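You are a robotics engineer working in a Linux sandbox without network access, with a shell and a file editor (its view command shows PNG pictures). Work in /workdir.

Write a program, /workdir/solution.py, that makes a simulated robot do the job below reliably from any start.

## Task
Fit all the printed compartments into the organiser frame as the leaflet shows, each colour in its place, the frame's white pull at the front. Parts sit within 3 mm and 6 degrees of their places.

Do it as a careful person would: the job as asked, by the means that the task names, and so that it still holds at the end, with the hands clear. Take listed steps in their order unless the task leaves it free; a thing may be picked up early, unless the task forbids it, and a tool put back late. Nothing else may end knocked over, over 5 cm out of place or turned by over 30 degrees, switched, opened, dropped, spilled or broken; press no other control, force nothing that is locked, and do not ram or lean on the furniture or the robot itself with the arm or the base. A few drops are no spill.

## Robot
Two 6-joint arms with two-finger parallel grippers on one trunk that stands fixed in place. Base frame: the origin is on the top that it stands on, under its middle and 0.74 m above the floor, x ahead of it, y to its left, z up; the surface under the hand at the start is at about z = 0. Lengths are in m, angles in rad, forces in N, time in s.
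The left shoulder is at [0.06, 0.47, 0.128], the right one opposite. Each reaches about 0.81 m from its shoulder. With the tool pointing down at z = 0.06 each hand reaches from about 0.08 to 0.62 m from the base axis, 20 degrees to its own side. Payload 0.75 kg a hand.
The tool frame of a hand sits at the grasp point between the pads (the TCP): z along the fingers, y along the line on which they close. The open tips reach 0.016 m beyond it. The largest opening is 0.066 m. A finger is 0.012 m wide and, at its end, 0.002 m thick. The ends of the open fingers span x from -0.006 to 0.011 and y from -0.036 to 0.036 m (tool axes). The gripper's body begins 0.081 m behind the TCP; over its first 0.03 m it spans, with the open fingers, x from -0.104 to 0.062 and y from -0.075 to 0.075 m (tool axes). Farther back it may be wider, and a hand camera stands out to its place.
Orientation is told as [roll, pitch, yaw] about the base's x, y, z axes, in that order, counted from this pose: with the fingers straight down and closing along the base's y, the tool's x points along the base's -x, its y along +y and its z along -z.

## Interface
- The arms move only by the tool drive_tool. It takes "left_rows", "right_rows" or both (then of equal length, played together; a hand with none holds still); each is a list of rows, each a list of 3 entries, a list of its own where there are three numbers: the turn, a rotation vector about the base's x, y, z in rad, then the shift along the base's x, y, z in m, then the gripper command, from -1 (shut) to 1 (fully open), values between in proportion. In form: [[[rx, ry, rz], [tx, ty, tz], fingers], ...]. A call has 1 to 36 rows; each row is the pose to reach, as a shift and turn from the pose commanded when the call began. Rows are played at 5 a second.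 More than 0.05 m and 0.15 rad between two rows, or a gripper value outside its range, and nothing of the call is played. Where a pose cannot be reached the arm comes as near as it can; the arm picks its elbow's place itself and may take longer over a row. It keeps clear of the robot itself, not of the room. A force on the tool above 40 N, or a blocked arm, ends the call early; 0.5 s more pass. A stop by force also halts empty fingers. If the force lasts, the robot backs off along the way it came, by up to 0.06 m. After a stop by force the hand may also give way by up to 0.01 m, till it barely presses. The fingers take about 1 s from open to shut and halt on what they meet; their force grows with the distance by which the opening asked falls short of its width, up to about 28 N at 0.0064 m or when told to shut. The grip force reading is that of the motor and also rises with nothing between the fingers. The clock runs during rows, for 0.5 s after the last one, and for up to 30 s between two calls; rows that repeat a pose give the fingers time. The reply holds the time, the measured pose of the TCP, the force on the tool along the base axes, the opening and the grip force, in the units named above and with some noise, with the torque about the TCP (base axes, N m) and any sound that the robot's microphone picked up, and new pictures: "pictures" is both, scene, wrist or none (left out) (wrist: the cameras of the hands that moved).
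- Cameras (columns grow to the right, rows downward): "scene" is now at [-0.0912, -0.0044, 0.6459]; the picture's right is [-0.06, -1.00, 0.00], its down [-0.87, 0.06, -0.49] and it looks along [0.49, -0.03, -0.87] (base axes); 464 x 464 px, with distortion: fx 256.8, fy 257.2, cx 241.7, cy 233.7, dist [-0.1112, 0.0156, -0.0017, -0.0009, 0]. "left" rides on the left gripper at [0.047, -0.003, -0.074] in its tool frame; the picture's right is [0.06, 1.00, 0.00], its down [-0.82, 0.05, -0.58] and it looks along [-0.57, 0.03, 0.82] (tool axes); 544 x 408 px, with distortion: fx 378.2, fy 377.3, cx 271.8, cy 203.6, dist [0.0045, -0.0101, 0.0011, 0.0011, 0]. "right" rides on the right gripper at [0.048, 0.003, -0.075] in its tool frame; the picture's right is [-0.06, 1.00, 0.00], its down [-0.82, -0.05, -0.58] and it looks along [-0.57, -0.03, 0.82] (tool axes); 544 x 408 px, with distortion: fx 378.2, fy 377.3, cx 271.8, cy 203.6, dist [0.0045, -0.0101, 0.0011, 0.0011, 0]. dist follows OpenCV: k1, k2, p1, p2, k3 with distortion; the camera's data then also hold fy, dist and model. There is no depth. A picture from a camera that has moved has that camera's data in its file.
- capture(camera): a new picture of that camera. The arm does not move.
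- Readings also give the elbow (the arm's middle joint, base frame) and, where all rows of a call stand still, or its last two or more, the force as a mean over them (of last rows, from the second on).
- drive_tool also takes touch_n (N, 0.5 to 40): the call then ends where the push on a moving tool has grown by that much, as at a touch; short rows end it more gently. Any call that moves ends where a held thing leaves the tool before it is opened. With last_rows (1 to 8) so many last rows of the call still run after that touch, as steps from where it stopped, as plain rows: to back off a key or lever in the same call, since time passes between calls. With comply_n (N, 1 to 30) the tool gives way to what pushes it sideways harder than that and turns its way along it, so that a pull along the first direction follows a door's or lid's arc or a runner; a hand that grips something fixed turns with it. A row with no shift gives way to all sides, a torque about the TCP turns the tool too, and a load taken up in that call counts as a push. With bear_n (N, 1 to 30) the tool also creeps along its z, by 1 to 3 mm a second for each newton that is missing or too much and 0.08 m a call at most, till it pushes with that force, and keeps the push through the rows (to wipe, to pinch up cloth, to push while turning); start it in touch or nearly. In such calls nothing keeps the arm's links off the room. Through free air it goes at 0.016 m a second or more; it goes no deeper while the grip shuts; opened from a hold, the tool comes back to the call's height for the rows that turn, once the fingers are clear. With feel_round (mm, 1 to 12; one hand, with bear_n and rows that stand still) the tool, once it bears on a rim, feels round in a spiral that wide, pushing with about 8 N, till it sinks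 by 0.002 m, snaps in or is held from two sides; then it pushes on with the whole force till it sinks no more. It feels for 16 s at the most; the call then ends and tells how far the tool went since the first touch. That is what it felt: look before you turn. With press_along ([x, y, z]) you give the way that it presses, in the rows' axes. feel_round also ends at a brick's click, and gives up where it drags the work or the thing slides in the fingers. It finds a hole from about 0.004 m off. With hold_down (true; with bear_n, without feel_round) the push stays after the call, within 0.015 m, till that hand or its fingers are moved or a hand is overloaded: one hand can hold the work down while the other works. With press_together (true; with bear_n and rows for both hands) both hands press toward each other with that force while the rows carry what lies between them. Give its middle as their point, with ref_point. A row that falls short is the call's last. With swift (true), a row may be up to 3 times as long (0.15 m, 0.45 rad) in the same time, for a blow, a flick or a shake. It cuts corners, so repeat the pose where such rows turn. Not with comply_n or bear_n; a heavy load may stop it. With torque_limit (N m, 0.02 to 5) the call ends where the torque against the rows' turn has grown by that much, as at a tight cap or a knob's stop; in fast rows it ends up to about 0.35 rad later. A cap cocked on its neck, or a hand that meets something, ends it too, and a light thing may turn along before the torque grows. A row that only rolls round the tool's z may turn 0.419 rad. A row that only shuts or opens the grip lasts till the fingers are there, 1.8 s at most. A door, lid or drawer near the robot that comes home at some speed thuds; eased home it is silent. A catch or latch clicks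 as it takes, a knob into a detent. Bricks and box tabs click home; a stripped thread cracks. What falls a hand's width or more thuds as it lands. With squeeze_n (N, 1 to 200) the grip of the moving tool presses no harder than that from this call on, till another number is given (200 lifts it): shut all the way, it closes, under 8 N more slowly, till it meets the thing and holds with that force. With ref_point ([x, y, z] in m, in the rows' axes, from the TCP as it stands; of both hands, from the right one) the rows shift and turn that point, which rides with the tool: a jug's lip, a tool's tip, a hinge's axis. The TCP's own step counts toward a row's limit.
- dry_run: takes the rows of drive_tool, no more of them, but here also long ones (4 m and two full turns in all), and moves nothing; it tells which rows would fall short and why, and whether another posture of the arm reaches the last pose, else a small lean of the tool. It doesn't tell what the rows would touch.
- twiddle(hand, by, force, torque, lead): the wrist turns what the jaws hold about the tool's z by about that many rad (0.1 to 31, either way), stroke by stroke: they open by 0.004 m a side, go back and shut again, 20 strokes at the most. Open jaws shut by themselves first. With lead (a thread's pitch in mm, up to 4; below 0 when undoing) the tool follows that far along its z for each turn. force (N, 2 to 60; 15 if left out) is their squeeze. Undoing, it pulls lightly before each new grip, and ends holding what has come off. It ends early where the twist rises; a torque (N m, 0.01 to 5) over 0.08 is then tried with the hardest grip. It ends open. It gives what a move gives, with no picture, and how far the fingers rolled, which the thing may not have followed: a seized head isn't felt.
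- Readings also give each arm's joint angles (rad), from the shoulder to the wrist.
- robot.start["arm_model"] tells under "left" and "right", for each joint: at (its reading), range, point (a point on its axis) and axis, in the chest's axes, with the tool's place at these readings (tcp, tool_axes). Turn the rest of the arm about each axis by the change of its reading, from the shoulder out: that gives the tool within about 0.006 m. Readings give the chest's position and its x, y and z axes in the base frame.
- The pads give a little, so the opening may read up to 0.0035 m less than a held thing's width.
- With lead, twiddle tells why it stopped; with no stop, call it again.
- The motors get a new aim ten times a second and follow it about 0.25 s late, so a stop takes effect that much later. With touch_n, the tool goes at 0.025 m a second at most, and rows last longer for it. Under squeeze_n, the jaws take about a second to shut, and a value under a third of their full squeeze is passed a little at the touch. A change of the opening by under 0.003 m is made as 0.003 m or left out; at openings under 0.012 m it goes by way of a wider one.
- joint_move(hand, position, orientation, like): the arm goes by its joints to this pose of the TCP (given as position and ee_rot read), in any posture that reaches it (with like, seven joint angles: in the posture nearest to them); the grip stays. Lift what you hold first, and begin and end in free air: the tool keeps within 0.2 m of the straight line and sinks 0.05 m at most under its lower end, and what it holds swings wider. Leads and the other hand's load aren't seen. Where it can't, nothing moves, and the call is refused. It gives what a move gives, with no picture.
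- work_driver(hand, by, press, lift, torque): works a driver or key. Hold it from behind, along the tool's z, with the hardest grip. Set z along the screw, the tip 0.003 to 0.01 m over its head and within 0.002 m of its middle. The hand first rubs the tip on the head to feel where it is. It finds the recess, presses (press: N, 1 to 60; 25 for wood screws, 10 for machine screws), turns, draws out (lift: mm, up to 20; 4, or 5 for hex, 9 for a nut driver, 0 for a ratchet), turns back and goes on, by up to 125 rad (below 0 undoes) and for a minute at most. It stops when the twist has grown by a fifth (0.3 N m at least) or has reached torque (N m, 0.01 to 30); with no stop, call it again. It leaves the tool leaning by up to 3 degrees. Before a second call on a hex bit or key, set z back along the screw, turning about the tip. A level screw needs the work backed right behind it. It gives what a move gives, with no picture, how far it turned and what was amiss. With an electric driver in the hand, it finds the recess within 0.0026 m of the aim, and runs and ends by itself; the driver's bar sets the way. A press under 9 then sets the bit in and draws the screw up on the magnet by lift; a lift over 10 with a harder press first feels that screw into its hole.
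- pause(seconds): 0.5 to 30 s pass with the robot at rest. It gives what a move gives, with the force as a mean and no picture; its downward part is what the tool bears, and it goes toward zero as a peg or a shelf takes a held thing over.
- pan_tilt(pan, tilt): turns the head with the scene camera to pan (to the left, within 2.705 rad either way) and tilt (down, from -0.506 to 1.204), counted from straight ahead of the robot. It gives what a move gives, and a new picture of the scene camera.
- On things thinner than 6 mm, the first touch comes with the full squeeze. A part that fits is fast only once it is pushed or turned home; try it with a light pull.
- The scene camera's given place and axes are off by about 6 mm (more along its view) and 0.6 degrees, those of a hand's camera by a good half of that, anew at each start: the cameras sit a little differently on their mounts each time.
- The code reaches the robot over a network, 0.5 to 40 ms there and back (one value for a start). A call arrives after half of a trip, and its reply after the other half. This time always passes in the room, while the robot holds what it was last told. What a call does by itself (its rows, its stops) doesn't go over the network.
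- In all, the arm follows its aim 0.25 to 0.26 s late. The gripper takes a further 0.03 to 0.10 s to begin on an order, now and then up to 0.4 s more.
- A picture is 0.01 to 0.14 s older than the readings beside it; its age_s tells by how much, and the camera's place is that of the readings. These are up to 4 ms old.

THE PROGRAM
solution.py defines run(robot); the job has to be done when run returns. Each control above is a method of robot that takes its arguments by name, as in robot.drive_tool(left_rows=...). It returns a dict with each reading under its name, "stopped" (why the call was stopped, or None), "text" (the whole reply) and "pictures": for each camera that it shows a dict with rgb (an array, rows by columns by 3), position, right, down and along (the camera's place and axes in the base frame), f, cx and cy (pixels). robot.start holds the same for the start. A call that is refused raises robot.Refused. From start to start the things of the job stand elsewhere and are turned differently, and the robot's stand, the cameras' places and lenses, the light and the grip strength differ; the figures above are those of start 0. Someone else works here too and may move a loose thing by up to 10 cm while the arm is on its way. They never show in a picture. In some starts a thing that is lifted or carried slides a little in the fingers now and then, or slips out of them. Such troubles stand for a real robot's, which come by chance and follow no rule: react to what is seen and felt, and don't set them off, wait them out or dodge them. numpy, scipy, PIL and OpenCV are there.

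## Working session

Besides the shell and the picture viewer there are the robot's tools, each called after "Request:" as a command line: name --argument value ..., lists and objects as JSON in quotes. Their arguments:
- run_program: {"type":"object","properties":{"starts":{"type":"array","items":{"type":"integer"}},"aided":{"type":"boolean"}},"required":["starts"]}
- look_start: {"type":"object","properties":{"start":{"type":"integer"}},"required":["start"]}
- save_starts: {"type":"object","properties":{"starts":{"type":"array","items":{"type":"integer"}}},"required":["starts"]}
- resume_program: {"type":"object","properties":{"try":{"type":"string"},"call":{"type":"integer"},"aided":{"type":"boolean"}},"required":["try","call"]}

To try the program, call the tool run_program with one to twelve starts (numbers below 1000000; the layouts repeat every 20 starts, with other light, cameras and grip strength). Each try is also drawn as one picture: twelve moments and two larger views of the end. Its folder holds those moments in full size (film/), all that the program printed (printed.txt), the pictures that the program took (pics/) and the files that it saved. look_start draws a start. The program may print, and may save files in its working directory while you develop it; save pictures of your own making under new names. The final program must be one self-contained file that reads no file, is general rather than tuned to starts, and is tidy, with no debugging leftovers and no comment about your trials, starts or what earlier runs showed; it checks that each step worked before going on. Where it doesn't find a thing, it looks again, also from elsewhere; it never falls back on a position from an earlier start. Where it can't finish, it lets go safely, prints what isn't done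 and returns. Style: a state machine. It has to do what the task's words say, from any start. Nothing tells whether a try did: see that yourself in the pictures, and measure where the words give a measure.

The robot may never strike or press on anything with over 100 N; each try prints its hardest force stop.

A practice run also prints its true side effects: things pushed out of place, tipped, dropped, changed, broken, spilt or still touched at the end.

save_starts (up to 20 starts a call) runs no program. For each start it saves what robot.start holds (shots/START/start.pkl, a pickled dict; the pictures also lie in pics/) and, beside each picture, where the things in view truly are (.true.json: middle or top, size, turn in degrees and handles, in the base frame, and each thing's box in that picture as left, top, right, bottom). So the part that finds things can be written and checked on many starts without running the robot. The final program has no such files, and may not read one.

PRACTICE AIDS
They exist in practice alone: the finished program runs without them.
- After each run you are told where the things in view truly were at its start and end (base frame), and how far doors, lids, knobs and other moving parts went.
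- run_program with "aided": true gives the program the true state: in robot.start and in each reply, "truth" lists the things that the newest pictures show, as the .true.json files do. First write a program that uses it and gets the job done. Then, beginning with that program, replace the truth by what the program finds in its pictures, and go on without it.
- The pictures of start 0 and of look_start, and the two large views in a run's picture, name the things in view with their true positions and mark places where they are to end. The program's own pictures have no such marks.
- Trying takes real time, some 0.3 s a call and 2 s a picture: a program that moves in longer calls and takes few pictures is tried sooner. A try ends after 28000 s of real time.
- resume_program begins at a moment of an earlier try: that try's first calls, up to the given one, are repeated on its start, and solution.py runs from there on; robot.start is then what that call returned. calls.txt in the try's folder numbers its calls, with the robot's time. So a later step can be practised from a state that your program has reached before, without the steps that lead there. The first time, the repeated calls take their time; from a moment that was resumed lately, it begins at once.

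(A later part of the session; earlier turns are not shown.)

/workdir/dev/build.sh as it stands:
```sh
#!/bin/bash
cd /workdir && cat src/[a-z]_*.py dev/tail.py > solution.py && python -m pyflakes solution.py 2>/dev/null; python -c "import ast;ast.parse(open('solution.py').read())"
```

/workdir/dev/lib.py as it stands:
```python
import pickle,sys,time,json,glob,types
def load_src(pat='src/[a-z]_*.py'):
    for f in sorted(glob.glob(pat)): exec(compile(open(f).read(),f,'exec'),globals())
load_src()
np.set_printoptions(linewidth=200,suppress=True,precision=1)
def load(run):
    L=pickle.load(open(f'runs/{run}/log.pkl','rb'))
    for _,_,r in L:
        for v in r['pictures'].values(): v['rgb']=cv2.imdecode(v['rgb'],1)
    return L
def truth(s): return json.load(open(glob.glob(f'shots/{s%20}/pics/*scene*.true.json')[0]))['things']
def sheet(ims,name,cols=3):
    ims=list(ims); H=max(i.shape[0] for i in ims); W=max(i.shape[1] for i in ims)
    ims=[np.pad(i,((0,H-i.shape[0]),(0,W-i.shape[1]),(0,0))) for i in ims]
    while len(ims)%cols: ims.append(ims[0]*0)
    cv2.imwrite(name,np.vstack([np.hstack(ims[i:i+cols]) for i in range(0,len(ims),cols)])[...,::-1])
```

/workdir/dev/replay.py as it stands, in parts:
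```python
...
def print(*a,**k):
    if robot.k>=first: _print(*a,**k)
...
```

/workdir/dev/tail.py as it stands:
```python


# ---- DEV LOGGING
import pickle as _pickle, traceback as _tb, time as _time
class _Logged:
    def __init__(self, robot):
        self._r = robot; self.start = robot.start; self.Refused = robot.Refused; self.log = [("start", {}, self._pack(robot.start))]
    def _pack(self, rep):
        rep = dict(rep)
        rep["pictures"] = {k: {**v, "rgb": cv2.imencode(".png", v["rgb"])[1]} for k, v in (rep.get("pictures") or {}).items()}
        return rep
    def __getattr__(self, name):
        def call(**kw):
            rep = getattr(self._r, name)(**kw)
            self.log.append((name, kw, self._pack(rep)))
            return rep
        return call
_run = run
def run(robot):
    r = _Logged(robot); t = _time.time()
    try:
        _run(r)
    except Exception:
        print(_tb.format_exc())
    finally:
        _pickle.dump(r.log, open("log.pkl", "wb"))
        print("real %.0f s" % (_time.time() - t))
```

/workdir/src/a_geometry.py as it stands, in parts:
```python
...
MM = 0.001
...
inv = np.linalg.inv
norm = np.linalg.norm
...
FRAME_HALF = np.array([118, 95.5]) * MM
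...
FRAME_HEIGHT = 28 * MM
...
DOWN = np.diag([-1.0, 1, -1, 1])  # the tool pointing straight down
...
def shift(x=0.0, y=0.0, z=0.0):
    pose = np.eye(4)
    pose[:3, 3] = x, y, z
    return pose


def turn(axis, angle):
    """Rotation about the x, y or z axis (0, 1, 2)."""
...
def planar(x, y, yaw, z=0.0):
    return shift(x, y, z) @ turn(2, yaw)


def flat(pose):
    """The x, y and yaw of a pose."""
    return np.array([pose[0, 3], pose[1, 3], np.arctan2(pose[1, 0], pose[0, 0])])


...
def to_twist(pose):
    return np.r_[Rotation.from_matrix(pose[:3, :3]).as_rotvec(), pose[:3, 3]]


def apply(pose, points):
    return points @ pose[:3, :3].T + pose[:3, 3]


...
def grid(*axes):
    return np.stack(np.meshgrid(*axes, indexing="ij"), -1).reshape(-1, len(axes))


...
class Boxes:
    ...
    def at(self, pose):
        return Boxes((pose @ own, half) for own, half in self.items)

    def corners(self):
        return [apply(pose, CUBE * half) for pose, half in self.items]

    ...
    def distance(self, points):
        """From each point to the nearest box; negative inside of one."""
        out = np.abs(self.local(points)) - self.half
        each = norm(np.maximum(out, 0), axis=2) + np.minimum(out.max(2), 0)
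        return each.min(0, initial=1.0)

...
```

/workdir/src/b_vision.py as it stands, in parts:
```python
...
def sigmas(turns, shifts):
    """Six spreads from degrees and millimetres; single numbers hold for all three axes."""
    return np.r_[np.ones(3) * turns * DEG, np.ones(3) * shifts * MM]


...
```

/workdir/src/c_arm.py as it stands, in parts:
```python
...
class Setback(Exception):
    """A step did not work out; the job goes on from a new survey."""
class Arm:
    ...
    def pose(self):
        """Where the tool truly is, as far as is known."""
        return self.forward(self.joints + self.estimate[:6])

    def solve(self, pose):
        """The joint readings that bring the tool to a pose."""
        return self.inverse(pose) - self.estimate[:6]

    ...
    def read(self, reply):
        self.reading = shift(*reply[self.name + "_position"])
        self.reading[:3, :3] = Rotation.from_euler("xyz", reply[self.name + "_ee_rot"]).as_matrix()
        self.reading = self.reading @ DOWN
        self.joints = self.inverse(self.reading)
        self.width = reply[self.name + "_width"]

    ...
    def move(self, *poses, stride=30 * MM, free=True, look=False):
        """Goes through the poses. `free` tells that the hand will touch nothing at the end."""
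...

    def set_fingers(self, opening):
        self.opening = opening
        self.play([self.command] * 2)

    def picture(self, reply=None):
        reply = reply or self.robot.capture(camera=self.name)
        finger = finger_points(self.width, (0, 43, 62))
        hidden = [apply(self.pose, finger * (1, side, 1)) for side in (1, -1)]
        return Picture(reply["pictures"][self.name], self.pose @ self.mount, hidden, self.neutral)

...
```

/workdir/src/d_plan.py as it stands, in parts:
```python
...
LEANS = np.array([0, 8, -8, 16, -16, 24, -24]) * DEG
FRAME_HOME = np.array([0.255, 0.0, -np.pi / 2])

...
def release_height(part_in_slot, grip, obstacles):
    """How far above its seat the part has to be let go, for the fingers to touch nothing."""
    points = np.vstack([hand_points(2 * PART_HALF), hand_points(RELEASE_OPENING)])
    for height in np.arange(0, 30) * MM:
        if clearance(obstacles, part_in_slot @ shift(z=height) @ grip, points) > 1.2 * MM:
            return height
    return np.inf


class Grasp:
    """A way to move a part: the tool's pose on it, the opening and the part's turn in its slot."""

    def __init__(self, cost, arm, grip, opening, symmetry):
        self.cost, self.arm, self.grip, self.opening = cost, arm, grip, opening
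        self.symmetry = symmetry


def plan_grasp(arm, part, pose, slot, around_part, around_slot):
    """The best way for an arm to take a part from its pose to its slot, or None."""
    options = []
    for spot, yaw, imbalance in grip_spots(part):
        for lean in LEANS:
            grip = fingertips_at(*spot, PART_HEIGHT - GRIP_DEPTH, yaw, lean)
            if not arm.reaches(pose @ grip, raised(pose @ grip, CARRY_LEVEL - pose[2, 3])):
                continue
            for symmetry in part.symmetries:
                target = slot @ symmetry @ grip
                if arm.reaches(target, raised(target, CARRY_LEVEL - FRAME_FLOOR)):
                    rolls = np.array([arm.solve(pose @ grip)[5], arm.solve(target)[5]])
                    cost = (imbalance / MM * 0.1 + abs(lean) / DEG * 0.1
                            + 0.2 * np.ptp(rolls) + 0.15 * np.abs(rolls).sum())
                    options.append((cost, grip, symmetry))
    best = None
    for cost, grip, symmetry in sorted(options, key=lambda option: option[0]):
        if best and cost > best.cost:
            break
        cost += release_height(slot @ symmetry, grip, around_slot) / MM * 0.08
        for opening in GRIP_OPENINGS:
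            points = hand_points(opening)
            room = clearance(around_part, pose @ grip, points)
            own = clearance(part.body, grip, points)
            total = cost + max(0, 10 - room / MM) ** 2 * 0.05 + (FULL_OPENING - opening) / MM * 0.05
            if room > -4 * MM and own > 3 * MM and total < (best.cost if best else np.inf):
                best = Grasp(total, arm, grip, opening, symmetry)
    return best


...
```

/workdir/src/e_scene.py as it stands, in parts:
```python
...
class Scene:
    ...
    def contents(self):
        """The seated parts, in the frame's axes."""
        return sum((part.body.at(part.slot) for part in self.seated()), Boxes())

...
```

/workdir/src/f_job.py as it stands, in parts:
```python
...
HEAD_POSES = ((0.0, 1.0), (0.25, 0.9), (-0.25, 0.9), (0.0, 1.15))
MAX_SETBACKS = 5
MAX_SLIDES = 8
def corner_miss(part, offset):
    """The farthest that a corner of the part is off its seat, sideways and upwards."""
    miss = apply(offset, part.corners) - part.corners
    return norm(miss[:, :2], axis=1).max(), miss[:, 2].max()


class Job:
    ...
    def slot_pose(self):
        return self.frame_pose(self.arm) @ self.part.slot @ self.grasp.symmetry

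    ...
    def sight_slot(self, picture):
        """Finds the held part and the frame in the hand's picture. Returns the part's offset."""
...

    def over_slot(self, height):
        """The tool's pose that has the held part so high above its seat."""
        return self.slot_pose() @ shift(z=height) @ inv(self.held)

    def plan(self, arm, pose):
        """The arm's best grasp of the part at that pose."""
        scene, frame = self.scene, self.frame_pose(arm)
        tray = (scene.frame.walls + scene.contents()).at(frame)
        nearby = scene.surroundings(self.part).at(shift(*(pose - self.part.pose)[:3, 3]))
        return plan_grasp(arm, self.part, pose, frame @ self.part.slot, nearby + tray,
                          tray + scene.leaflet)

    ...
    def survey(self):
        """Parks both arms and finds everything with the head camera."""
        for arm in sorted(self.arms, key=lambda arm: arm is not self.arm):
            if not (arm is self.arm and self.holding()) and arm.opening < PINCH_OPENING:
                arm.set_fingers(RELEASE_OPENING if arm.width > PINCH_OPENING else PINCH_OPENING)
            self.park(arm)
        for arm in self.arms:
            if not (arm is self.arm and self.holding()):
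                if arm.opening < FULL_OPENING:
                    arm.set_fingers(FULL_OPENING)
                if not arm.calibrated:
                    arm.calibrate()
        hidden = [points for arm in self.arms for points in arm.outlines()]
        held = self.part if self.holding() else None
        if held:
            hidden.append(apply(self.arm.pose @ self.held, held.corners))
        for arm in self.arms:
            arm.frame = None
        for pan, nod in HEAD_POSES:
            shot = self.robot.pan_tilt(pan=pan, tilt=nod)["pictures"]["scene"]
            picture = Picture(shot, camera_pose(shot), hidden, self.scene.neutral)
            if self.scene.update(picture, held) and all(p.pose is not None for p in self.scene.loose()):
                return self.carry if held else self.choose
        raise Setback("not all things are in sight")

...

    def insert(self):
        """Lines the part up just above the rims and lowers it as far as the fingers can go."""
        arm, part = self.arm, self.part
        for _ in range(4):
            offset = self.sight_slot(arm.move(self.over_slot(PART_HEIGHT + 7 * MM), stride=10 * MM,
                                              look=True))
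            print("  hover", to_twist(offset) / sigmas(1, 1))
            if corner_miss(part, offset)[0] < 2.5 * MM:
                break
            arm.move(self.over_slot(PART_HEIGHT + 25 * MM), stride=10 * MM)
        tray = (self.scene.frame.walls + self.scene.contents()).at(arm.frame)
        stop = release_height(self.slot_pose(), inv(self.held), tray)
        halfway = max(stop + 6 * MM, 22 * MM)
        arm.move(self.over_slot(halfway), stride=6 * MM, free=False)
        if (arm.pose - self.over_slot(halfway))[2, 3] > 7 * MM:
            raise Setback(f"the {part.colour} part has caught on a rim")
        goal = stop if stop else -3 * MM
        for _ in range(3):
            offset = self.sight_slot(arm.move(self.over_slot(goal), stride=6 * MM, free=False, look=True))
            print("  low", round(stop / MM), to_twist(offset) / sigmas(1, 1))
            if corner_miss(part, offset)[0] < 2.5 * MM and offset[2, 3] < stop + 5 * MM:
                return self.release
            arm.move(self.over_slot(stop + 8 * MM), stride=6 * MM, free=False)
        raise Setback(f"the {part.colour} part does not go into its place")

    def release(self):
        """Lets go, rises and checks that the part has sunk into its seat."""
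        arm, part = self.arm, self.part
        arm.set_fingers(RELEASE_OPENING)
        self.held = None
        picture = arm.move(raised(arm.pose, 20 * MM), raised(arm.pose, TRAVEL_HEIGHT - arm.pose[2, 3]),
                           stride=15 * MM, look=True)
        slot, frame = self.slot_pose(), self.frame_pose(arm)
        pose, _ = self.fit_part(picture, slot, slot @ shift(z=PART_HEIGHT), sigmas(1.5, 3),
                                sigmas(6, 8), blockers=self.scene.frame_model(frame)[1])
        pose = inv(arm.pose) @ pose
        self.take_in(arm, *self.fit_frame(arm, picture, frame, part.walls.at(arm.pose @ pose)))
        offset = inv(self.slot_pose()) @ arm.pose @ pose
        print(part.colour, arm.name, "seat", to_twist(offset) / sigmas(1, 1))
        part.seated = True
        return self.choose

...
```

```bash
cd /workdir; python - <<'E'
p='src/d_plan.py'; s=open(p).read()
s=s.replace("for height in np.arange(0, 30) * MM:","for height in np.arange(0, 23) * MM:")
s=s.replace('''class Grasp:''','''def entry_gap(part, pose, neighbours):
    """The least sideways gap between a part and its neighbours, were it lowered from that pose."""
    lower_rim = apply(pose, part.corners[part.corners[:, 2] < MM])
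    return neighbours.distance(lower_rim * (1, 1, 0) + (0, 0, FRAME_HEIGHT)).min()


def entry_aim(part, slot, neighbours):
    """The small sideways shift that keeps a part clearest of its neighbours' rims."""
    return max(grid((0, -1.3, 1.3), (0, -1.3, 1.3)) * MM,
               key=lambda aim: min(entry_gap(part, slot @ shift(*aim), neighbours), 2.3 * MM)
               - 0.1 * norm(aim))


def blind_spots(frame, tool):
    """How many of the places that the hand's camera sees past its load lie outside of the frame."""
    spots = apply(inv(frame) @ planar(*flat(tool @ DOWN)), VIEW_SPOTS)
    return (np.abs(spots[:, :2]) > FRAME_HALF).any(1).sum()


class Grasp:''')
s=s.replace("FRAME_HOME =","VIEW_SPOTS = np.array([(-10, 45, 0), (-10, -45, 0), (60, 0, 0), (100, 0, 0), (125, 0, 0)]) * MM\nFRAME_HOME =")
s=s.replace("def plan_grasp(arm, part, pose, slot, around_part, around_slot):","def plan_grasp(arm, part, pose, frame, around_part, around_slot):")
s=s.replace('''    options = []
    for spot''','''    slot, options = frame @ part.slot, []
    for spot''')
s=s.replace("+ 0.2 * np.ptp(rolls) + 0.15 * np.abs(rolls).sum())","+ 0.2 * np.ptp(rolls) + 0.15 * np.abs(rolls).sum()\n                            + 0.25 * blind_spots(frame, target))")
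open(p,'w').write(s)

p='src/f_job.py'; s=open(p).read()
s=s.replace("plan_grasp(arm, self.part, pose, frame @ self.part.slot, nearby + tray,\n                          tray + scene.leaflet)","plan_grasp(arm, self.part, pose, frame, nearby + tray, tray + scene.leaflet)")
s=s.replace('''    def over_slot(self, height):
        """The tool's pose that has the held part so high above its seat."""
        return self.slot_pose() @ shift(z=height) @ inv(self.held)
''','''    def over_slot(self, height, aside=(0, 0)):
        """The tool's pose that has the held part so high above its seat."""
        return self.slot_pose() @ shift(*aside, height) @ inv(self.held)
''')
old=s[s.index("    def insert(self):"):s.index("    def release(self):")]
new='''    def insert(self):
        """Lines the part up just above its neighbours' rims and brings it in between them."""
        arm, part = self.arm, self.part
        slot, neighbours = part.slot @ self.grasp.symmetry, self.scene.contents()
        best, drift = entry_aim(part, slot, neighbours), np.zeros(2)
        for attempt in range(8):
            aim = best + 0.25 * MM * attempt * turn(2, 2.4 * attempt)[:2, 0]
            for _ in range(3):
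                offset = self.sight_slot(arm.ease(self.over_slot(HOVER_LEVEL, aim - drift)))
                landing = shift(*(drift + best - aim)) @ offset
                print("  hover", to_twist(offset) / sigmas(1, 1), aim / MM, drift / MM)
                if (corner_miss(part, landing)[0] < 3.5 * MM
                        and entry_gap(part, slot @ landing, neighbours) > 0.2 * MM):
                    break
            goal = self.over_slot(ENTRY_LEVEL, aim - drift)
            arm.move(goal, stride=6 * MM, free=False)
            if (arm.pose - goal)[2, 3] < 4.5 * MM:
                return self.lower
            offset = self.sight_slot(arm.picture())
            print("  caught", to_twist(offset) / sigmas(1, 1))
            drift += 0.6 * (offset[:2, 3] - aim)
            arm.move(self.over_slot(HOVER_LEVEL, offset[:2, 3]), stride=10 * MM, free=False)
        raise Setback(f"the {part.colour} part catches on a rim")

    def lower(self):
        """Lowers the part onto its seat, or as far as the fingers can go."""
        arm, part = self.arm, self.part
        tray = (self.scene.frame.walls + self.scene.contents()).at(arm.frame)
        stop = release_height(self.slot_pose(), inv(self.held), tray)
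        drift = np.zeros(2)
        for _ in range(4):
            goal = self.over_slot(stop or -3 * MM, -drift)
            offset = self.sight_slot(arm.move(goal, stride=6 * MM, free=False, look=True))
            print("  low", round(stop / MM), to_twist(offset) / sigmas(1, 1))
            if corner_miss(part, offset)[0] < 2.5 * MM and offset[2, 3] < stop + 5 * MM:
                return self.release
            drift += 0.7 * offset[:2, 3]
            arm.move(self.over_slot(stop + 7 * MM, -drift), stride=6 * MM, free=False)
        raise Setback(f"the {part.colour} part does not go into its place")

'''
s=s.replace(old,new)
s=s.replace("MAX_SETBACKS = 5","HOVER_LEVEL = 42 * MM  # of the part above its seat\nENTRY_LEVEL = 25 * MM\nMAX_SETBACKS = 6")
s=s.replace('''        for arm in self.arms:
            arm.frame = None
        for pan''','''        for arm in self.arms:
            if not (held and arm is self.arm):
                arm.frame = None
        for pan''')
open(p,'w').write(s)

p='src/c_arm.py'; s=open(p).read()
s=s.replace('''    def set_fingers(''','''    def ease(self, pose):
        """Comes to a pose always from the same side, so that friction acts alike, and looks."""
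        swing = turn(2, self.solve(pose)[0] + np.pi / 2)[:2, 0]
        return self.move(shift(*4 * MM * swing, 14 * MM) @ pose, pose, stride=8 * MM, look=True)

    def set_fingers(''')
open(p,'w').write(s)
E
dev/build.sh
```

```text
(no output)
```

Request:
run_program --starts '[2,3,4,18]'

```text
start 2: the program ran to its end; ended at 335 s after 154 calls; force stops 0; side effects: none; picture: runs/012_start2/film.png
truly, at the start (base frame, m): organiser frame middle [0.419, 0.067, 0.014], turned -9.0 degrees; corner compartment middle [0.468, 0.45, 0.028], turned -119.0 degrees; long compartment middle [0.482, -0.236, 0.028], turned -89.0 degrees; square compartment middle [0.27, -0.157, 0.028], turned -81.0 degrees; double compartment middle [0.461, 0.271, 0.028], turned 169.0 degrees; double compartment middle [0.376, -0.184, 0.028], turned 1.0 degrees; double compartment middle [0.288, 0.304, 0.028], turned 1.0 degrees; square compartment middle [0.371, 0.286, 0.028], turned -95.0 degrees; square compartment middle [0.272, -0.247, 0.028], turned -94.0 degrees; corner compartment middle [0.379, -0.301, 0.028], turned -89.0 degrees; square compartment middle [0.285, 0.444, 0.028], turned -85.0 degrees; square compartment middle [0.363, 0.395, 0.028], turned -79.0 degrees; parts board middle [0.377, -0.239, 0.005], turned -89.0 degrees; parts board middle [0.391, 0.366, 0.005], turned -89.0 degrees; leaflet middle [0.682, 0.157, 0.133], turned -90.0 degrees
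truly, at the end (base frame, m): organiser frame middle [0.261, 0.022, 0.014], turned -90.0 degrees; corner compartment middle [0.313, 0.09, 0.027], turned -90.0 degrees; long compartment middle [0.335, -0.023, 0.027], turned -90.0 degrees; square compartment middle [0.2, 0.067, 0.027], turned -89.0 degrees; double compartment middle [0.267, 0.022, 0.027], turned 90.0 degrees; double compartment middle [0.29, -0.045, 0.027], turned 90.0 degrees; double compartment middle [0.222, 0.112, 0.027], turned 90.0 degrees; square compartment middle [0.245, 0.066, 0.027], turned -180.0 degrees; square compartment middle [0.245, -0.023, 0.027], turned -90.0 degrees; corner compartment middle [0.222, -0.045, 0.027], turned -90.0 degrees; square compartment middle [0.29, 0.067, 0.027], turned 180.0 degrees; square compartment middle [0.2, 0.022, 0.027], turned -90.0 degrees; parts board middle [0.391, 0.366, 0.005], turned -89.0 degrees; parts board middle [0.377, -0.239, 0.005], turned -89.0 degrees
  hover [-0.5  0.1 -0.5  0.8  1.  38.3] [0. 0.] [0. 0.]
  low 0 [ 0.6 -0.1  0.6  0.   0.2  0.5]
teal right seat [-0.1  0.2  0.2  0.3 -0.1 -0.4]
  hover [ 0.  -0.4  0.2 -2.9 -0.4 41.5] [-1.3  0. ] [0. 0.]
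  low 0 [-0.4 -0.1 -0.2 -0.8  1.1  0.1]
orange left seat [-0.4 -0.3 -0.  -0.3  0.7 -0.2]
  hover [-0.4 -0.3 -0.4 -1.3 -1.9 40.6] [0.  1.3] [0. 0.]
  hover [ 0.1  0.1  0.1 -0.4  1.2 43.5] [0.  1.3] [0. 0.]
  low 15 [-0.   0.2  0.  -0.2  0.4 14.9]
blue right seat [-0.3 -0.3  0.   0.1  0.7 -0.7]
  hover [ 0.5 -0.   0.1 -3.4  0.2 40.9] [-1.3 -1.3] [0. 0.]
  low 0 [-0.4 -0.4 -0.2 -0.5 -0.8 -0.2]
red left seat [-0.1 -0.1  0.  -0.5 -0.6 -0.5]
  hover [-0.  -0.   0.  -2.8  2.  40.8] [0. 0.] [0. 0.]
  hover [-0.1  0.  -0.2 -0.3 -1.5 41.1] [0. 0.] [0. 0.]
  low 16 [ 0.  -0.1  0.1  0.2 -1.2 15.9]
yellow left seat [-0.2  0.5 -0.6  0.6  0.8 -1. ]
  hover [ 0.1 -0.1 -0.2  1.8 -1.4 39.7] [-1.3 -1.3] [0. 0.]
  hover [ 0.  -0.  -0.2 -0.5 -1.5 41.2] [-1.3 -1.3] [0. 0.]
  caught [ 0.1 -0.2 -0.5 -0.5 -0.3 32.6]
  hover [ 0.2 -0.1  0.  -3.  -1.2 40.3] [-1.5 -1.1] [0.5 0.6]
  low 16 [-0.2  0.5  0.3  1.1 -0.9 18.4]
purple right seat [ 0.  -0.2 -0.  -0.9  0.9 -1.4]
  hover [ 0.3  0.   0.3 -2.6 -3.6 40.4] [-1.3 -1.3] [0. 0.]
  hover [-0.2 -0.3  0.2  0.5 -2.3 43. ] [-1.3 -1.3] [0. 0.]
  low 17 [-0.7  0.4 -0.1 -1.2  0.2 18.2]
green left seat [-0.1  0.2 -0.2  1.1  0.8 -0.9]
  hover [-0.7  0.3  0.3  1.2  0.5 39.9] [1.3 1.3] [0. 0.]
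  low 17 [-0.3 -0.7  0.  -0.3  0.1 17. ]
white left seat [-0.7  0.6 -0.2  0.1 -0.2 -1.7]
  hover [-0.5 -0.   0.2 -2.8  0.7 39.7] [-1.3  0. ] [0. 0.]
  low 0 [ 0.3  0.4  0.   0.3 -0.2  0.1]
pink left seat [-0.2  0.7 -0.   0.6 -0.3 -0.6]
  hover [-0.2  0.3 -0.2  2.7 -2.  40.2] [0. 0.] [0. 0.]
  hover [ 0.1 -0.5  0.2 -0.3  0.1 44.5] [0. 0.] [0. 0.]
  low 15 [ 0.1  0.3  0.2 -0.3  0.1 15.2]
yellow right seat [-0.3  0.1  0.8  0.5  0.5 -1.3]
  hover [ 0.6  0.1 -1.1  2.  -1.7 43. ] [ 1.3 -1.3] [0. 0.]
  hover [-0.4  0.1  0.2  1.1 -2.4 41.2] [ 1.3 -1.3] [0. 0.]
  low 18 [-0.4 -0.5 -0.   2.5  0.8 19.5]
  low 18 [ 0.3 -0.  -0.2  0.1  0.6 18.8]
grey right seat [ 1.3 -0.  -0.5 -0.6  0.1 -0.8]
real 499 s

start 3: the program ran to its end; ended at 351 s after 171 calls; force stops 0; side effects: none; picture: runs/012_start3/film.png
truly, at the start (base frame, m): organiser frame middle [0.372, -0.054, 0.014], turned -99.0 degrees; corner compartment middle [0.477, 0.265, 0.028], turned 14.0 degrees; long compartment middle [0.494, -0.344, 0.028], turned -87.0 degrees; square compartment middle [0.292, -0.291, 0.028], turned 63.0 degrees; double compartment middle [0.496, 0.134, 0.028], turned -77.0 degrees; double compartment middle [0.388, -0.277, 0.028], turned 176.0 degrees; double compartment middle [0.296, 0.176, 0.028], turned -1.0 degrees; square compartment middle [0.378, 0.155, 0.028], turned -97.0 degrees; square compartment middle [0.284, -0.362, 0.028], turned -92.0 degrees; corner compartment middle [0.393, -0.412, 0.028], turned -87.0 degrees; square compartment middle [0.287, 0.284, 0.028], turned 132.0 degrees; square compartment middle [0.374, 0.265, 0.028], turned -81.0 degrees; parts board middle [0.402, 0.234, 0.005], turned -91.0 degrees; parts board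 middle [0.389, -0.35, 0.005], turned -87.0 degrees; leaflet middle [0.672, -0.025, 0.133], turned -88.0 degrees
truly, at the end (base frame, m): organiser frame middle [0.245, -0.024, 0.014], turned -92.0 degrees; corner compartment middle [0.299, 0.042, 0.027], turned -92.0 degrees; long compartment middle [0.316, -0.072, 0.027], turned -92.0 degrees; square compartment middle [0.185, 0.023, 0.027], turned 88.0 degrees; double compartment middle [0.252, -0.024, 0.027], turned -92.0 degrees; double compartment middle [0.271, -0.092, 0.027], turned -92.0 degrees; double compartment middle [0.21, 0.068, 0.027], turned 88.0 degrees; square compartment middle [0.231, 0.022, 0.027], turned -93.0 degrees; square compartment middle [0.227, -0.069, 0.027], turned -92.0 degrees; corner compartment middle [0.203, -0.09, 0.027], turned -92.0 degrees; square compartment middle [0.275, 0.02, 0.027], turned 87.0 degrees; square compartment middle [0.184, -0.021, 0.027], turned -92.0 degrees; parts board middle [0.389, -0.35, 0.005], turned -87.0 degrees; parts board middle [0.402, 0.234, 0.005], turned -91.0 degrees
  0.1 -0.1 -0.2 -0.2]
  hover [ 0.1  0.2 -0.1 -0.3 -0.8 41.1] [-1.3  0. ] [0. 0.]
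  low 0 [-0.4 -0.3  0.  -1.3  0.   0.3]
orange left seat [-0.1 -0.2  0.1 -0.7  0.1  0.1]
  hover [-0.2 -0.  -0.1 -2.   0.1 39.3] [0.  1.3] [0. 0.]
  low 14 [-0.1 -0.1  0.2  0.8  1.5 14. ]
blue right seat [ 0.1 -0.6  0.2  1.1 -0.5 -0.6]
grip: the red part is not where it was
  hover [-0.  -0.2  0.  -2.5  3.6 44. ] [-1.3 -1.3] [0. 0.]
  hover [ 0.  -0.   0.  -0.9 -1.1 41.6] [-1.3 -1.3] [0. 0.]
  low 7 [-1.   0.2  0.3 -0.7 -1.7  7.2]
red left seat [ 0.5 -0.1  0.3 -0.2  0.8 -0.3]
  hover [-0.1  0.1  0.4  3.3 -0.5 40.2] [0. 0.] [0. 0.]
  hover [ 0.1 -0.  -0.2  0.   0.7 41.7] [0. 0.] [0. 0.]
  low 16 [-0.3  0.1 -0.2  0.4 -0.4 17.4]
yellow left seat [ 0.9 -0.6  0.1 -0.5 -0.1  0. ]
  hover [ 0.4  0.2 -0.3  0.  -3.  41.2] [-1.3 -1.3] [0. 0.]
  low 13 [ 0.1 -0.  -0.2  0.1 -0.1 13. ]
purple right seat [ 0.1 -0.3  0.   0.2  0.  -0.8]
  hover [-0.  -0.1  0.3 -0.   0.7 44.1] [-1.3  1.3] [0. 0.]
  low 17 [ 0.  -0.2 -0.1 -0.6 -0.4 17.7]
green left seat [ 0.3 -0.2 -0.2 -0.8 -0.2 -0.7]
  hover [ 0.1 -0.2  0.5  2.7 -0.9 42.2] [1.3 1.3] [0. 0.]
  hover [-0.   0.1  0.1  1.   3.8 41.7] [1.3 1.3] [0. 0.]
  hover [ 0.3 -0.2 -0.   1.1  2.4 41.9] [1.3 1.3] [0. 0.]
  low 15 [-0.8  0.   0.1 -0.3 -1.2 14.2]
white left seat [-0.   0.3 -0.5  0.3 -0.6 -0.2]
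  hover [-0.   0.3 -0.   2.4 -0.1 41.6] [-1.3  0. ] [0. 0.]
  hover [-0.  -0.2  0.1 -2.4  0.4 43.5] [-1.3  0. ] [0. 0.]
  low 0 [-0.4 -0.1  0.   0.7  0.4 -0.7]
pink left seat [ 0.3  0.6  0.1  0.4  0.3 -1. ]
  hover [ 0.2 -0.   0.2  4.8  2.  40. ] [0. 0.] [0. 0.]
  hover [-0.4 -0.4  0.3 -3.2 -3.7 38.5] [0. 0.] [0. 0.]
  hover [ 0.5 -0.3 -0.3  0.9  2.  46.9] [0. 0.] [0. 0.]
  caught [ 0.6 -0.8 -0.1 -2.8  0.6 32.6]
  hover [-0.1  0.1  0.  -0.5  1.7 42.8] [-0.2  0.2] [-1.7  0.3]
  hover [-0.1  0.5 -0.3  4.1 -2.4 39.4] [-0.2  0.2] [-1.7  0.3]
  hover [ 0.  -0.2  0.   2.3 -0.3 42.3] [-0.2  0.2] [-1.7  0.3]
  caught [ 0.4 -1.3  0.   1.1  1.  32.6]
  hover [ 0.2 -0.4 -0.  -1.8 -0.  44.6] [ 0.  -0.5] [-0.9  0.9]
  hover [ 0.1 -0.   0.4  1.4 -1.5 40.7] [ 0.  -0.5] [-0.9  0.9]
  caught [ 0.4 -0.5 -0.9  0.1  0.4 32.7]
  hover [-0.  -0.3  0.2 -0.3 -1.  41.8] [0.5 0.6] [-0.9  1.4]
  low 16 [-0.3  0.4 -0.4  1.5  0.1 16.4]
yellow right seat [ 0.4 -0.6  0.4 -0.9 -0.8 -0.7]
  hover [-1.1 -0.3 -0.1  2.6 -0.4 43.1] [ 1.3 -1.3] [0. 0.]
  low 16 [ 1.  -0.7 -0.5  2.3 -2.6 17.6]
  low 16 [-0.2  0.2  0.  -0.4  0.2 14.9]
grey right seat [ 0.8  0.3 -0.2 -0.4 -0.6 -1. ]
real 530 s

start 4: the program ran to its end; ended at 363 s after 162 calls; force stops 0; side effects: none; picture: runs/012_start4/film.png
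truly, at the start (base frame, m): organiser frame middle [0.345, 0.041, 0.014], turned -94.0 degrees; corner compartment middle [0.426, 0.376, 0.028], turned -2.0 degrees; long compartment middle [0.444, -0.238, 0.028], turned -79.0 degrees; square compartment middle [0.222, -0.193, 0.028], turned -71.0 degrees; double compartment middle [0.431, 0.233, 0.028], turned -92.0 degrees; double compartment middle [0.33, -0.203, 0.028], turned 11.0 degrees; double compartment middle [0.242, 0.261, 0.028], turned -2.0 degrees; square compartment middle [0.324, 0.237, 0.028], turned -98.0 degrees; square compartment middle [0.238, -0.282, 0.028], turned -84.0 degrees; corner compartment middle [0.334, -0.356, 0.028], turned 102.0 degrees; square compartment middle [0.23, 0.405, 0.028], turned -27.0 degrees; square compartment middle [0.336, 0.334, 0.028], turned 10.0 degrees; parts board middle [0.34, -0.258, 0.005], turned -79.0 degrees; parts board middle [0.349, 0.317, 0.005], turned -92.0 degrees; leaflet middle [0.627, 0.031, 0.133], turned -89.0 degrees
truly, at the end (base frame, m): organiser frame middle [0.247, 0.005, 0.014], turned -88.0 degrees; corner compartment middle [0.295, 0.075, 0.027], turned -88.0 degrees; long compartment middle [0.323, -0.038, 0.027], turned -88.0 degrees; square compartment middle [0.185, 0.048, 0.027], turned -87.0 degrees; double compartment middle [0.254, 0.006, 0.027], turned -88.0 degrees; double compartment middle [0.279, -0.062, 0.027], turned 92.0 degrees; double compartment middle [0.204, 0.093, 0.027], turned 92.0 degrees; square compartment middle [0.23, 0.049, 0.027], turned -178.0 degrees; square compartment middle [0.233, -0.04, 0.027], turned -88.0 degrees; corner compartment middle [0.211, -0.064, 0.027], turned -88.0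 degrees; square compartment middle [0.275, 0.051, 0.027], turned -88.0 degrees; square compartment middle [0.185, 0.003, 0.027], turned 2.0 degrees; parts board middle [0.349, 0.317, 0.005], turned -92.0 degrees; parts board middle [0.34, -0.258, 0.005], turned -79.0 degrees
grip: the teal part is not where it was
choose: the frame is not where it was
choose: the frame is not where it was
  hover [-0.5  0.5 -0.6  2.5  1.9 40.1] [0. 0.] [0. 0.]
  hover [-0.1 -0.3 -0.1 -0.1  0.8 42.4] [0. 0.] [0. 0.]
  low 0 [ 0.8  0.3 -0.1  0.4 -0.4 -0.2]
teal right seat [-0.1  0.1 -0.   0.4 -0.2 -0.3]
  hover [-0.1  0.3  0.2 -2.2  0.3 42.4] [-1.3  0. ] [0. 0.]
  low 0 [ 0.2 -0.2 -0.1 -1.3 -0.3  0.3]
orange left seat [-0.3 -0.5  0.1 -0.5 -0.4 -0.4]
  hover [-0.7  0.2 -0.  -1.5  0.2 42. ] [0.  1.3] [0. 0.]
  low 16 [ 0.3 -0.1  0.4  0.6  1.5 16.3]
blue right seat [-0.4 -0.4 -0.1  0.4 -0.3 -0.4]
  hover [-0.1  0.3  0.4 -1.2 -0.3 41.6] [-1.3 -1.3] [0. 0.]
  low 10 [ 0.4 -0.6 -0.5 -1.6 -1.5  9.6]
  low 10 [-0.9 -0.2 -0.2  0.1  1.6  9.6]
red left seat [ 1.5  0.6  0.3 -1.   0.8 -1.9]
  hover [ 0.  -0.1 -0.1 -1.7  1.8 41.7] [0. 0.] [0. 0.]
  hover [-0.1  0.   0.4 -0.  -0.9 40.9] [0. 0.] [0. 0.]
  low 17 [-0.4  0.  -0.3 -0.   0.3 17.5]
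yellow left seat [-0.1  0.9 -1.1  0.3 -0.  -0.6]
  hover [ 0.3 -0.2 -0.1 -1.2 -2.1 42.4] [-1.3 -1.3] [0. 0.]
  low 16 [ 0.3 -0.3 -0.3 -0.  -0.4 17.1]
purple right seat [-0.1  0.1  1.  -0.   0.7 -1.4]
  hover [ 0.2 -0.1  0.2 -1.8  0.1 42.6] [-1.3 -1.3] [0. 0.]
  low 18 [-0.   0.1  0.1  0.1 -0.9 17.9]
green left seat [-0.  -0.1 -0.2  0.9  0.8 -1.2]
  hover [-0.8  0.   0.4 -0.3  1.4 41. ] [1.3 1.3] [0. 0.]
  low 17 [-0.1 -0.3  0.4  0.7  0.2 17.1]
white left seat [-1.  -0.7 -0.4  0.4 -0.5 -1.6]
  hover [-0.1 -0.2 -0.   1.2  1.  43. ] [-1.3  0. ] [0. 0.]
  hover [-0.1 -0.1 -0.1 -1.6  0.2 41.1] [-1.3  0. ] [0. 0.]
  low 0 [-0.3 -0.3 -0.4 -0.2  0.2 -0.2]
pink left seat [ 0.2  1.  -0.2 -0.6  0.1 -0.3]
  hover [-0.6  0.2 -0.4 -0.3 -0.6 34.8] [0. 0.] [0. 0.]
  caught [ 0.1 -0.2  0.3  0.9  0.8 30.4]
  hover [ 0.7  0.   0.3  0.6  0.7 47.5] [-0.2  0.2] [0.6 0.5]
  hover [-0.  -0.2 -0.3 -0.7  0.2 44.5] [-0.2  0.2] [0.6 0.5]
  low 17 [-0.3 -0.   0.  -0.6 -1.  16.5]
yellow right seat [-0.5  0.2 -0.1  1.1  0.2 -1. ]
  hover [ 0.1  0.1 -0.3  3.1 -0.8 42.4] [ 1.3 -1.3] [0. 0.]
  hover [-0.2 -0.1  0.   0.9 -1.9 42.4] [ 1.3 -1.3] [0. 0.]
  low 16 [ 0.6 -4.4  0.1  3.9 -0.4 20.4]
  low 16 [-0.1  0.5 -0.7 -0.6 -1.1 16.6]
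grey right seat [ 0.6  0.5 -0.6 -0.5 -0.2 -1.4]
real 530 s

start 18: the program ran to its end; ended at 341 s after 160 calls; force stops 0; side effects: none; picture: runs/012_start18/film.png
truly, at the start (base frame, m): organiser frame middle [0.371, 0.0, 0.014], turned 180.0 degrees; corner compartment middle [0.42, 0.332, 0.028], turned 0.0 degrees; long compartment middle [0.441, -0.319, 0.028], turned -95.0 degrees; square compartment middle [0.238, -0.218, 0.028], turned -87.0 degrees; double compartment middle [0.43, 0.19, 0.028], turned -90.0 degrees; double compartment middle [0.341, -0.256, 0.028], turned -5.0 degrees; double compartment middle [0.24, 0.21, 0.028], turned 0.0 degrees; square compartment middle [0.323, 0.19, 0.028], turned -96.0 degrees; square compartment middle [0.231, -0.307, 0.028], turned -100.0 degrees; corner compartment middle [0.335, -0.392, 0.028], turned -131.0 degrees; square compartment middle [0.245, 0.338, 0.028], turned -1.0 degrees; square compartment middle [0.317, 0.3, 0.028], turned -80.0 degrees; parts board middle [0.345, 0.27, 0.005], turned -90.0 degrees; parts board middle [0.336, -0.311, 0.005], turned -95.0 degrees; leaflet middle [0.623, 0.008, 0.133], turned -87.0 degrees
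truly, at the end (base frame, m): organiser frame middle [0.271, -0.011, 0.014], turned -95.0 degrees; corner compartment middle [0.328, 0.053, 0.027], turned -95.0 degrees; long compartment middle [0.341, -0.061, 0.027], turned -94.0 degrees; square compartment middle [0.214, 0.04, 0.027], turned -95.0 degrees; double compartment middle [0.278, -0.011, 0.027], turned -95.0 degrees; double compartment middle [0.295, -0.081, 0.027], turned 85.0 degrees; double compartment middle [0.239, 0.082, 0.027], turned 86.0 degrees; square compartment middle [0.258, 0.035, 0.027], turned -95.0 degrees; square compartment middle [0.252, -0.054, 0.027], turned -95.0 degrees; corner compartment middle [0.226, -0.075, 0.027], turned -95.0 degrees; square compartment middle [0.304, 0.032, 0.027], turned -5.0 degrees; square compartment middle [0.209, -0.005, 0.027], turned -94.0 degrees; parts board middle [0.336, -0.311, 0.005], turned -95.0 degrees; parts board middle [0.345, 0.27, 0.005], turned -90.0 degrees
  hover [-0.5  0.  -0.   0.  -2.3 41.3] [0. 0.] [0. 0.]
  low 0 [ 0.2  0.1  0.1  0.8 -0.1  0.7]
teal right seat [ 0.2 -0.3 -0.   0.7  0.2 -0.2]
  hover [-0.3 -0.4  0.1 -3.7  2.6 37.8] [-1.3  0. ] [0. 0.]
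  hover [ 0.4  0.1 -0.   1.   0.3 44.9] [-1.3  0. ] [0. 0.]
  hover [-0.4 -0.1  0.  -2.3 -1.8 38.5] [-1.3  0. ] [0. 0.]
  low 0 [ 0.2 -0.1  0.2 -0.6  0.1  0.6]
orange left seat [-0.1 -0.   0.1 -0.6  0.   0.8]
grip: the blue part is not where it was
  hover [ 0.1  0.4 -0.  -1.1  0.4 42.5] [0.  1.3] [0. 0.]
  low 17 [-0.1  0.  -0.4  1.  -0.  16.1]
blue right seat [ 0.3 -0.5 -0.2  0.8 -0.  -1. ]
  hover [ 0.   0.8  0.6 -1.5  1.8 42.6] [-1.3 -1.3] [0. 0.]
  hover [-1.  -0.5 -0.2 -4.2 -1.9 33.7] [-1.3 -1.3] [0. 0.]
  hover [ 0.5 -0.2 -0.2  0.7 -1.8 47.3] [-1.3 -1.3] [0. 0.]
  low 5 [-0.1 -0.2 -0.  -1.6  1.2  5.8]
red left seat [ 0.7 -0.1 -0.1 -0.1  1.1 -0.5]
  hover [ 0.1  0.1 -0.1  1.   1.4 40.2] [0. 0.] [0. 0.]
  hover [-0.2  0.1  0.2  0.1 -0.5 43.2] [0. 0.] [0. 0.]
  low 15 [-0.1  0.   0.1  0.4  0.3 15.7]
yellow left seat [ 0.3 -0.3  0.   0.4  0.  -0. ]
  hover [ 0.2 -0.  -0.2 -0.2 -0.9 42.1] [-1.3 -1.3] [0. 0.]
  low 13 [-0.4  0.   0.6 -0.6 -1.4 13.2]
purple right seat [ 0.6 -0.3 -1.4 -0.7  0.7 -1.5]
  hover [-0.1  0.   0.5  0.1  1.6 42.8] [-1.3  1.3] [0. 0.]
  low 14 [-0.1 -0.1 -0.6 -0.2  0.8 13.7]
green left seat [ 0.2 -0.7  0.1 -0.1 -1.  -0.7]
  hover [-0.2 -0.2  0.4  1.8 -0.6 42.6] [1.3 1.3] [0. 0.]
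  low 14 [ 0.4 -0.8  0.   0.3  1.5 14.3]
white left seat [-0.3  0.5  0.3 -0.3 -0.3 -1.1]
  hover [ 0.   0.2 -0.2 -1.1  1.6 39.4] [-1.3  0. ] [0. 0.]
  low 0 [-0.1 -0.3 -0.2 -0.6 -0.6 -0.2]
pink left seat [ 0.1  0.3 -0.1 -0.5 -0.6 -0.6]
  hover [ 0.1 -0.1  0.   3.7 -1.3 38.8] [0. 0.] [0. 0.]
  hover [ 0.2 -0.2 -0.1 -0.6  0.6 41.5] [0. 0.] [0. 0.]
  low 18 [ 0.1  0.1 -0.2 -0.  -1.2 20. ]
yellow right seat [-0.4  0.4 -0.4  0.7  0.7 -1.3]
  hover [ 0.2 -0.3 -0.6  1.9 -2.1 42.3] [ 1.3 -1.3] [0. 0.]
  hover [-0.3  0.2  0.2  1.1 -1.2 41.3] [ 1.3 -1.3] [0. 0.]
  caught [ 0.5  0.3 -1.   0.5 -1.  33.9]
  hover [ 0.3 -0.1 -0.   2.  -1.5 42.6] [ 1.1 -1.1] [-0.5  0.2]
  low 15 [ 0.  -0.6 -0.5  2.  -1.1 17.2]
  low 15 [-0.   0.6 -0.4 -0.3 -0.8 15. ]
grey right seat [ 0.2  0.6 -0.1 -0.1 -0.6 -1.1]
real 506 s
```

```bash
cd /workdir; python dev/replay.py 012_start4 32 18,22,25,28 14 2>&1 | tail -50
```

```text
   [15] fit update n2308 sup 0.70 cnt 979 [ 0.   0.   0.9 -0.2  4.9  0. ] spread 0.08 0.58
[16] travel r at [228. -68. 149.] err [-0.9  0.  -0.2  1.6  0.2 -5.9] w65.9
   [16] search 0.65 [ -9.5 -44.4   7. ]
   [16] fit fit_frame n2308 sup 0.35 cnt 366 [ 0.4  2.1 -0.7 10.8  8.1 -1.4] spread 0.10 0.27
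   [16] fit fit_frame n2308 sup 0.48 cnt 536 [-2.7  0.4 -2.   6.8 20.6 -4.3] spread 0.08 0.21
[17] travel r at [ 462. -319.  142.] err [ 0.9  2.4 -0.2 -1.8 -0.7 -0.1] w65.9
   [17] search 0.65 [-15.3  10.1   2. ]
   [17] fit fit_part n308 sup 0.78 cnt 171 [-1.5 -2.4  0.1 -6.9 -0.4 -5.7] spread 0.69 0.27
[18] grip r at [ 432. -244.   72.] err [-0.1 -0.8  0.5 -1.4  0.1 -0.1] w65.9
   [18] fit fit_part n308 sup 0.10 cnt 15 [-0.2 -0.1  0.   4.1 -1.9 -1.3] spread 11.37 8.07
   [18] fit fit_part n308 sup 0.30 cnt 47 [ -0.7  -0.8   0.1   3.8 -14.5  -1.4] spread 1.01 0.28
grip: the teal part is not where it was
[19] park r at [ 271. -458.  207.] err [-0.8  0.5 -0.1  1.3  2.3  6.5] w65.9
   [20] fit update n2308 sup 0.69 cnt 978 [0.  0.  0.9 0.6 4.8 0. ] spread 0.08 0.58
[21] travel r at [ 221. -101.  150.] err [-0.7  0.   0.1 -1.  -2.  -5. ] w65.9
   [21] search 0.63 [ -9.5 -15.9   8. ]
   [21] fit fit_frame n2308 sup 0.34 cnt 359 [ 0.2  2.3 -1.4  9.1  8.8 -0. ] spread 0.09 0.29
   [21] fit fit_frame n2308 sup 0.50 cnt 544 [-4.2 -2.  -3.4  3.3 -9.5 -4.9] spread 0.08 0.22
choose: the frame is not where it was
[22] park r at [ 271. -458.  207.] err [ 0.1 -1.  -0.1  1.   1.6  6.8] w65.9
   [23] fit update n2308 sup 0.69 cnt 978 [0.  0.  0.9 0.6 4.9 0. ] spread 0.08 0.58
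[24] travel r at [ 222. -103.  148.] err [-1.1  0.5 -0.1 -0.4 -3.3 -6.5] w65.9
   [24] search 0.62 [ -9.5 -17.3   9. ]
   [24] fit fit_frame n2308 sup 0.32 cnt 347 [ 0.1  1.8 -2.5  6.3 13.2 -2.9] spread 0.11 0.28
   [24] fit fit_frame n2308 sup 0.42 cnt 470 [-3.4 -0.6 -4.1  4.1 -4.5 -3.7] spread 0.09 0.25
choose: the frame is not where it was
[25] park r at [ 270. -459.  206.] err [-0.1 -1.1  0.1  0.5  1.3  6. ] w65.9
   [26] fit update n2308 sup 0.69 cnt 978 [ 0.   0.   0.9 -2.4  4.9  0. ] spread 0.08 0.58
[27] travel r at [222. -99. 148.] err [-0.6  0.4 -0.2  0.2  0.1 -6.7] w65.9
   [27] search 0.63 [ -9.5 -15.9   8. ]
   [27] fit fit_frame n2308 sup 0.34 cnt 358 [ 0.2  2.2 -1.5  9.1  9.8 -1.3] spread 0.10 0.29
   [27] fit fit_frame n2308 sup 0.53 cnt 627 [-3.1  0.1 -3.1  3.5 29.7 -5.2] spread 0.09 0.23
[28] travel r at [ 454. -376.  133.] err [ 1.   1.5 -0.1 -0.   0.7  0.3] w65.9
   [28] search 0.80 [-24.   21.8   1. ]
   [28] fit fit_part n308 sup 0.76 cnt 168 [-2.1 -2.1  0.3  3.8  0.7  5. ] spread 0.63 0.25
[29] grip r at [ 416. -302.   74.] err [-0.3 -0.2  0.6 -1.5 -0.5  0.4] w65.9
   [29] fit fit_part n308 sup 0.46 cnt 73 [-0.6 -0.4 -0.3  0.6  1.   2.5] spread 0.59 0.49
   [29] fit fit_part n308 sup 0.94 cnt 150 [-1.4 -0.1 -0.1  0.6 11.2  1.8] spread 0.38 0.16
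[30] grip r at [ 428. -299.   67.] err [ 0.2  0.1 -0.2 -0.4 -0.3  0.2] w65.9
[31] grip r at [ 429. -300.   46.] err [-0.1 -0.  -0.   0.6 -1.4 -1. ] w65.9
end
[array([-0. , -0.1, -0.1,  1.6,  0.1, -1.7]), array([0., 0., 0., 0., 0., 0.])] [array([-2.,  0.], dtype=float32), array([-2.7, -3.2], dtype=float32)]
```

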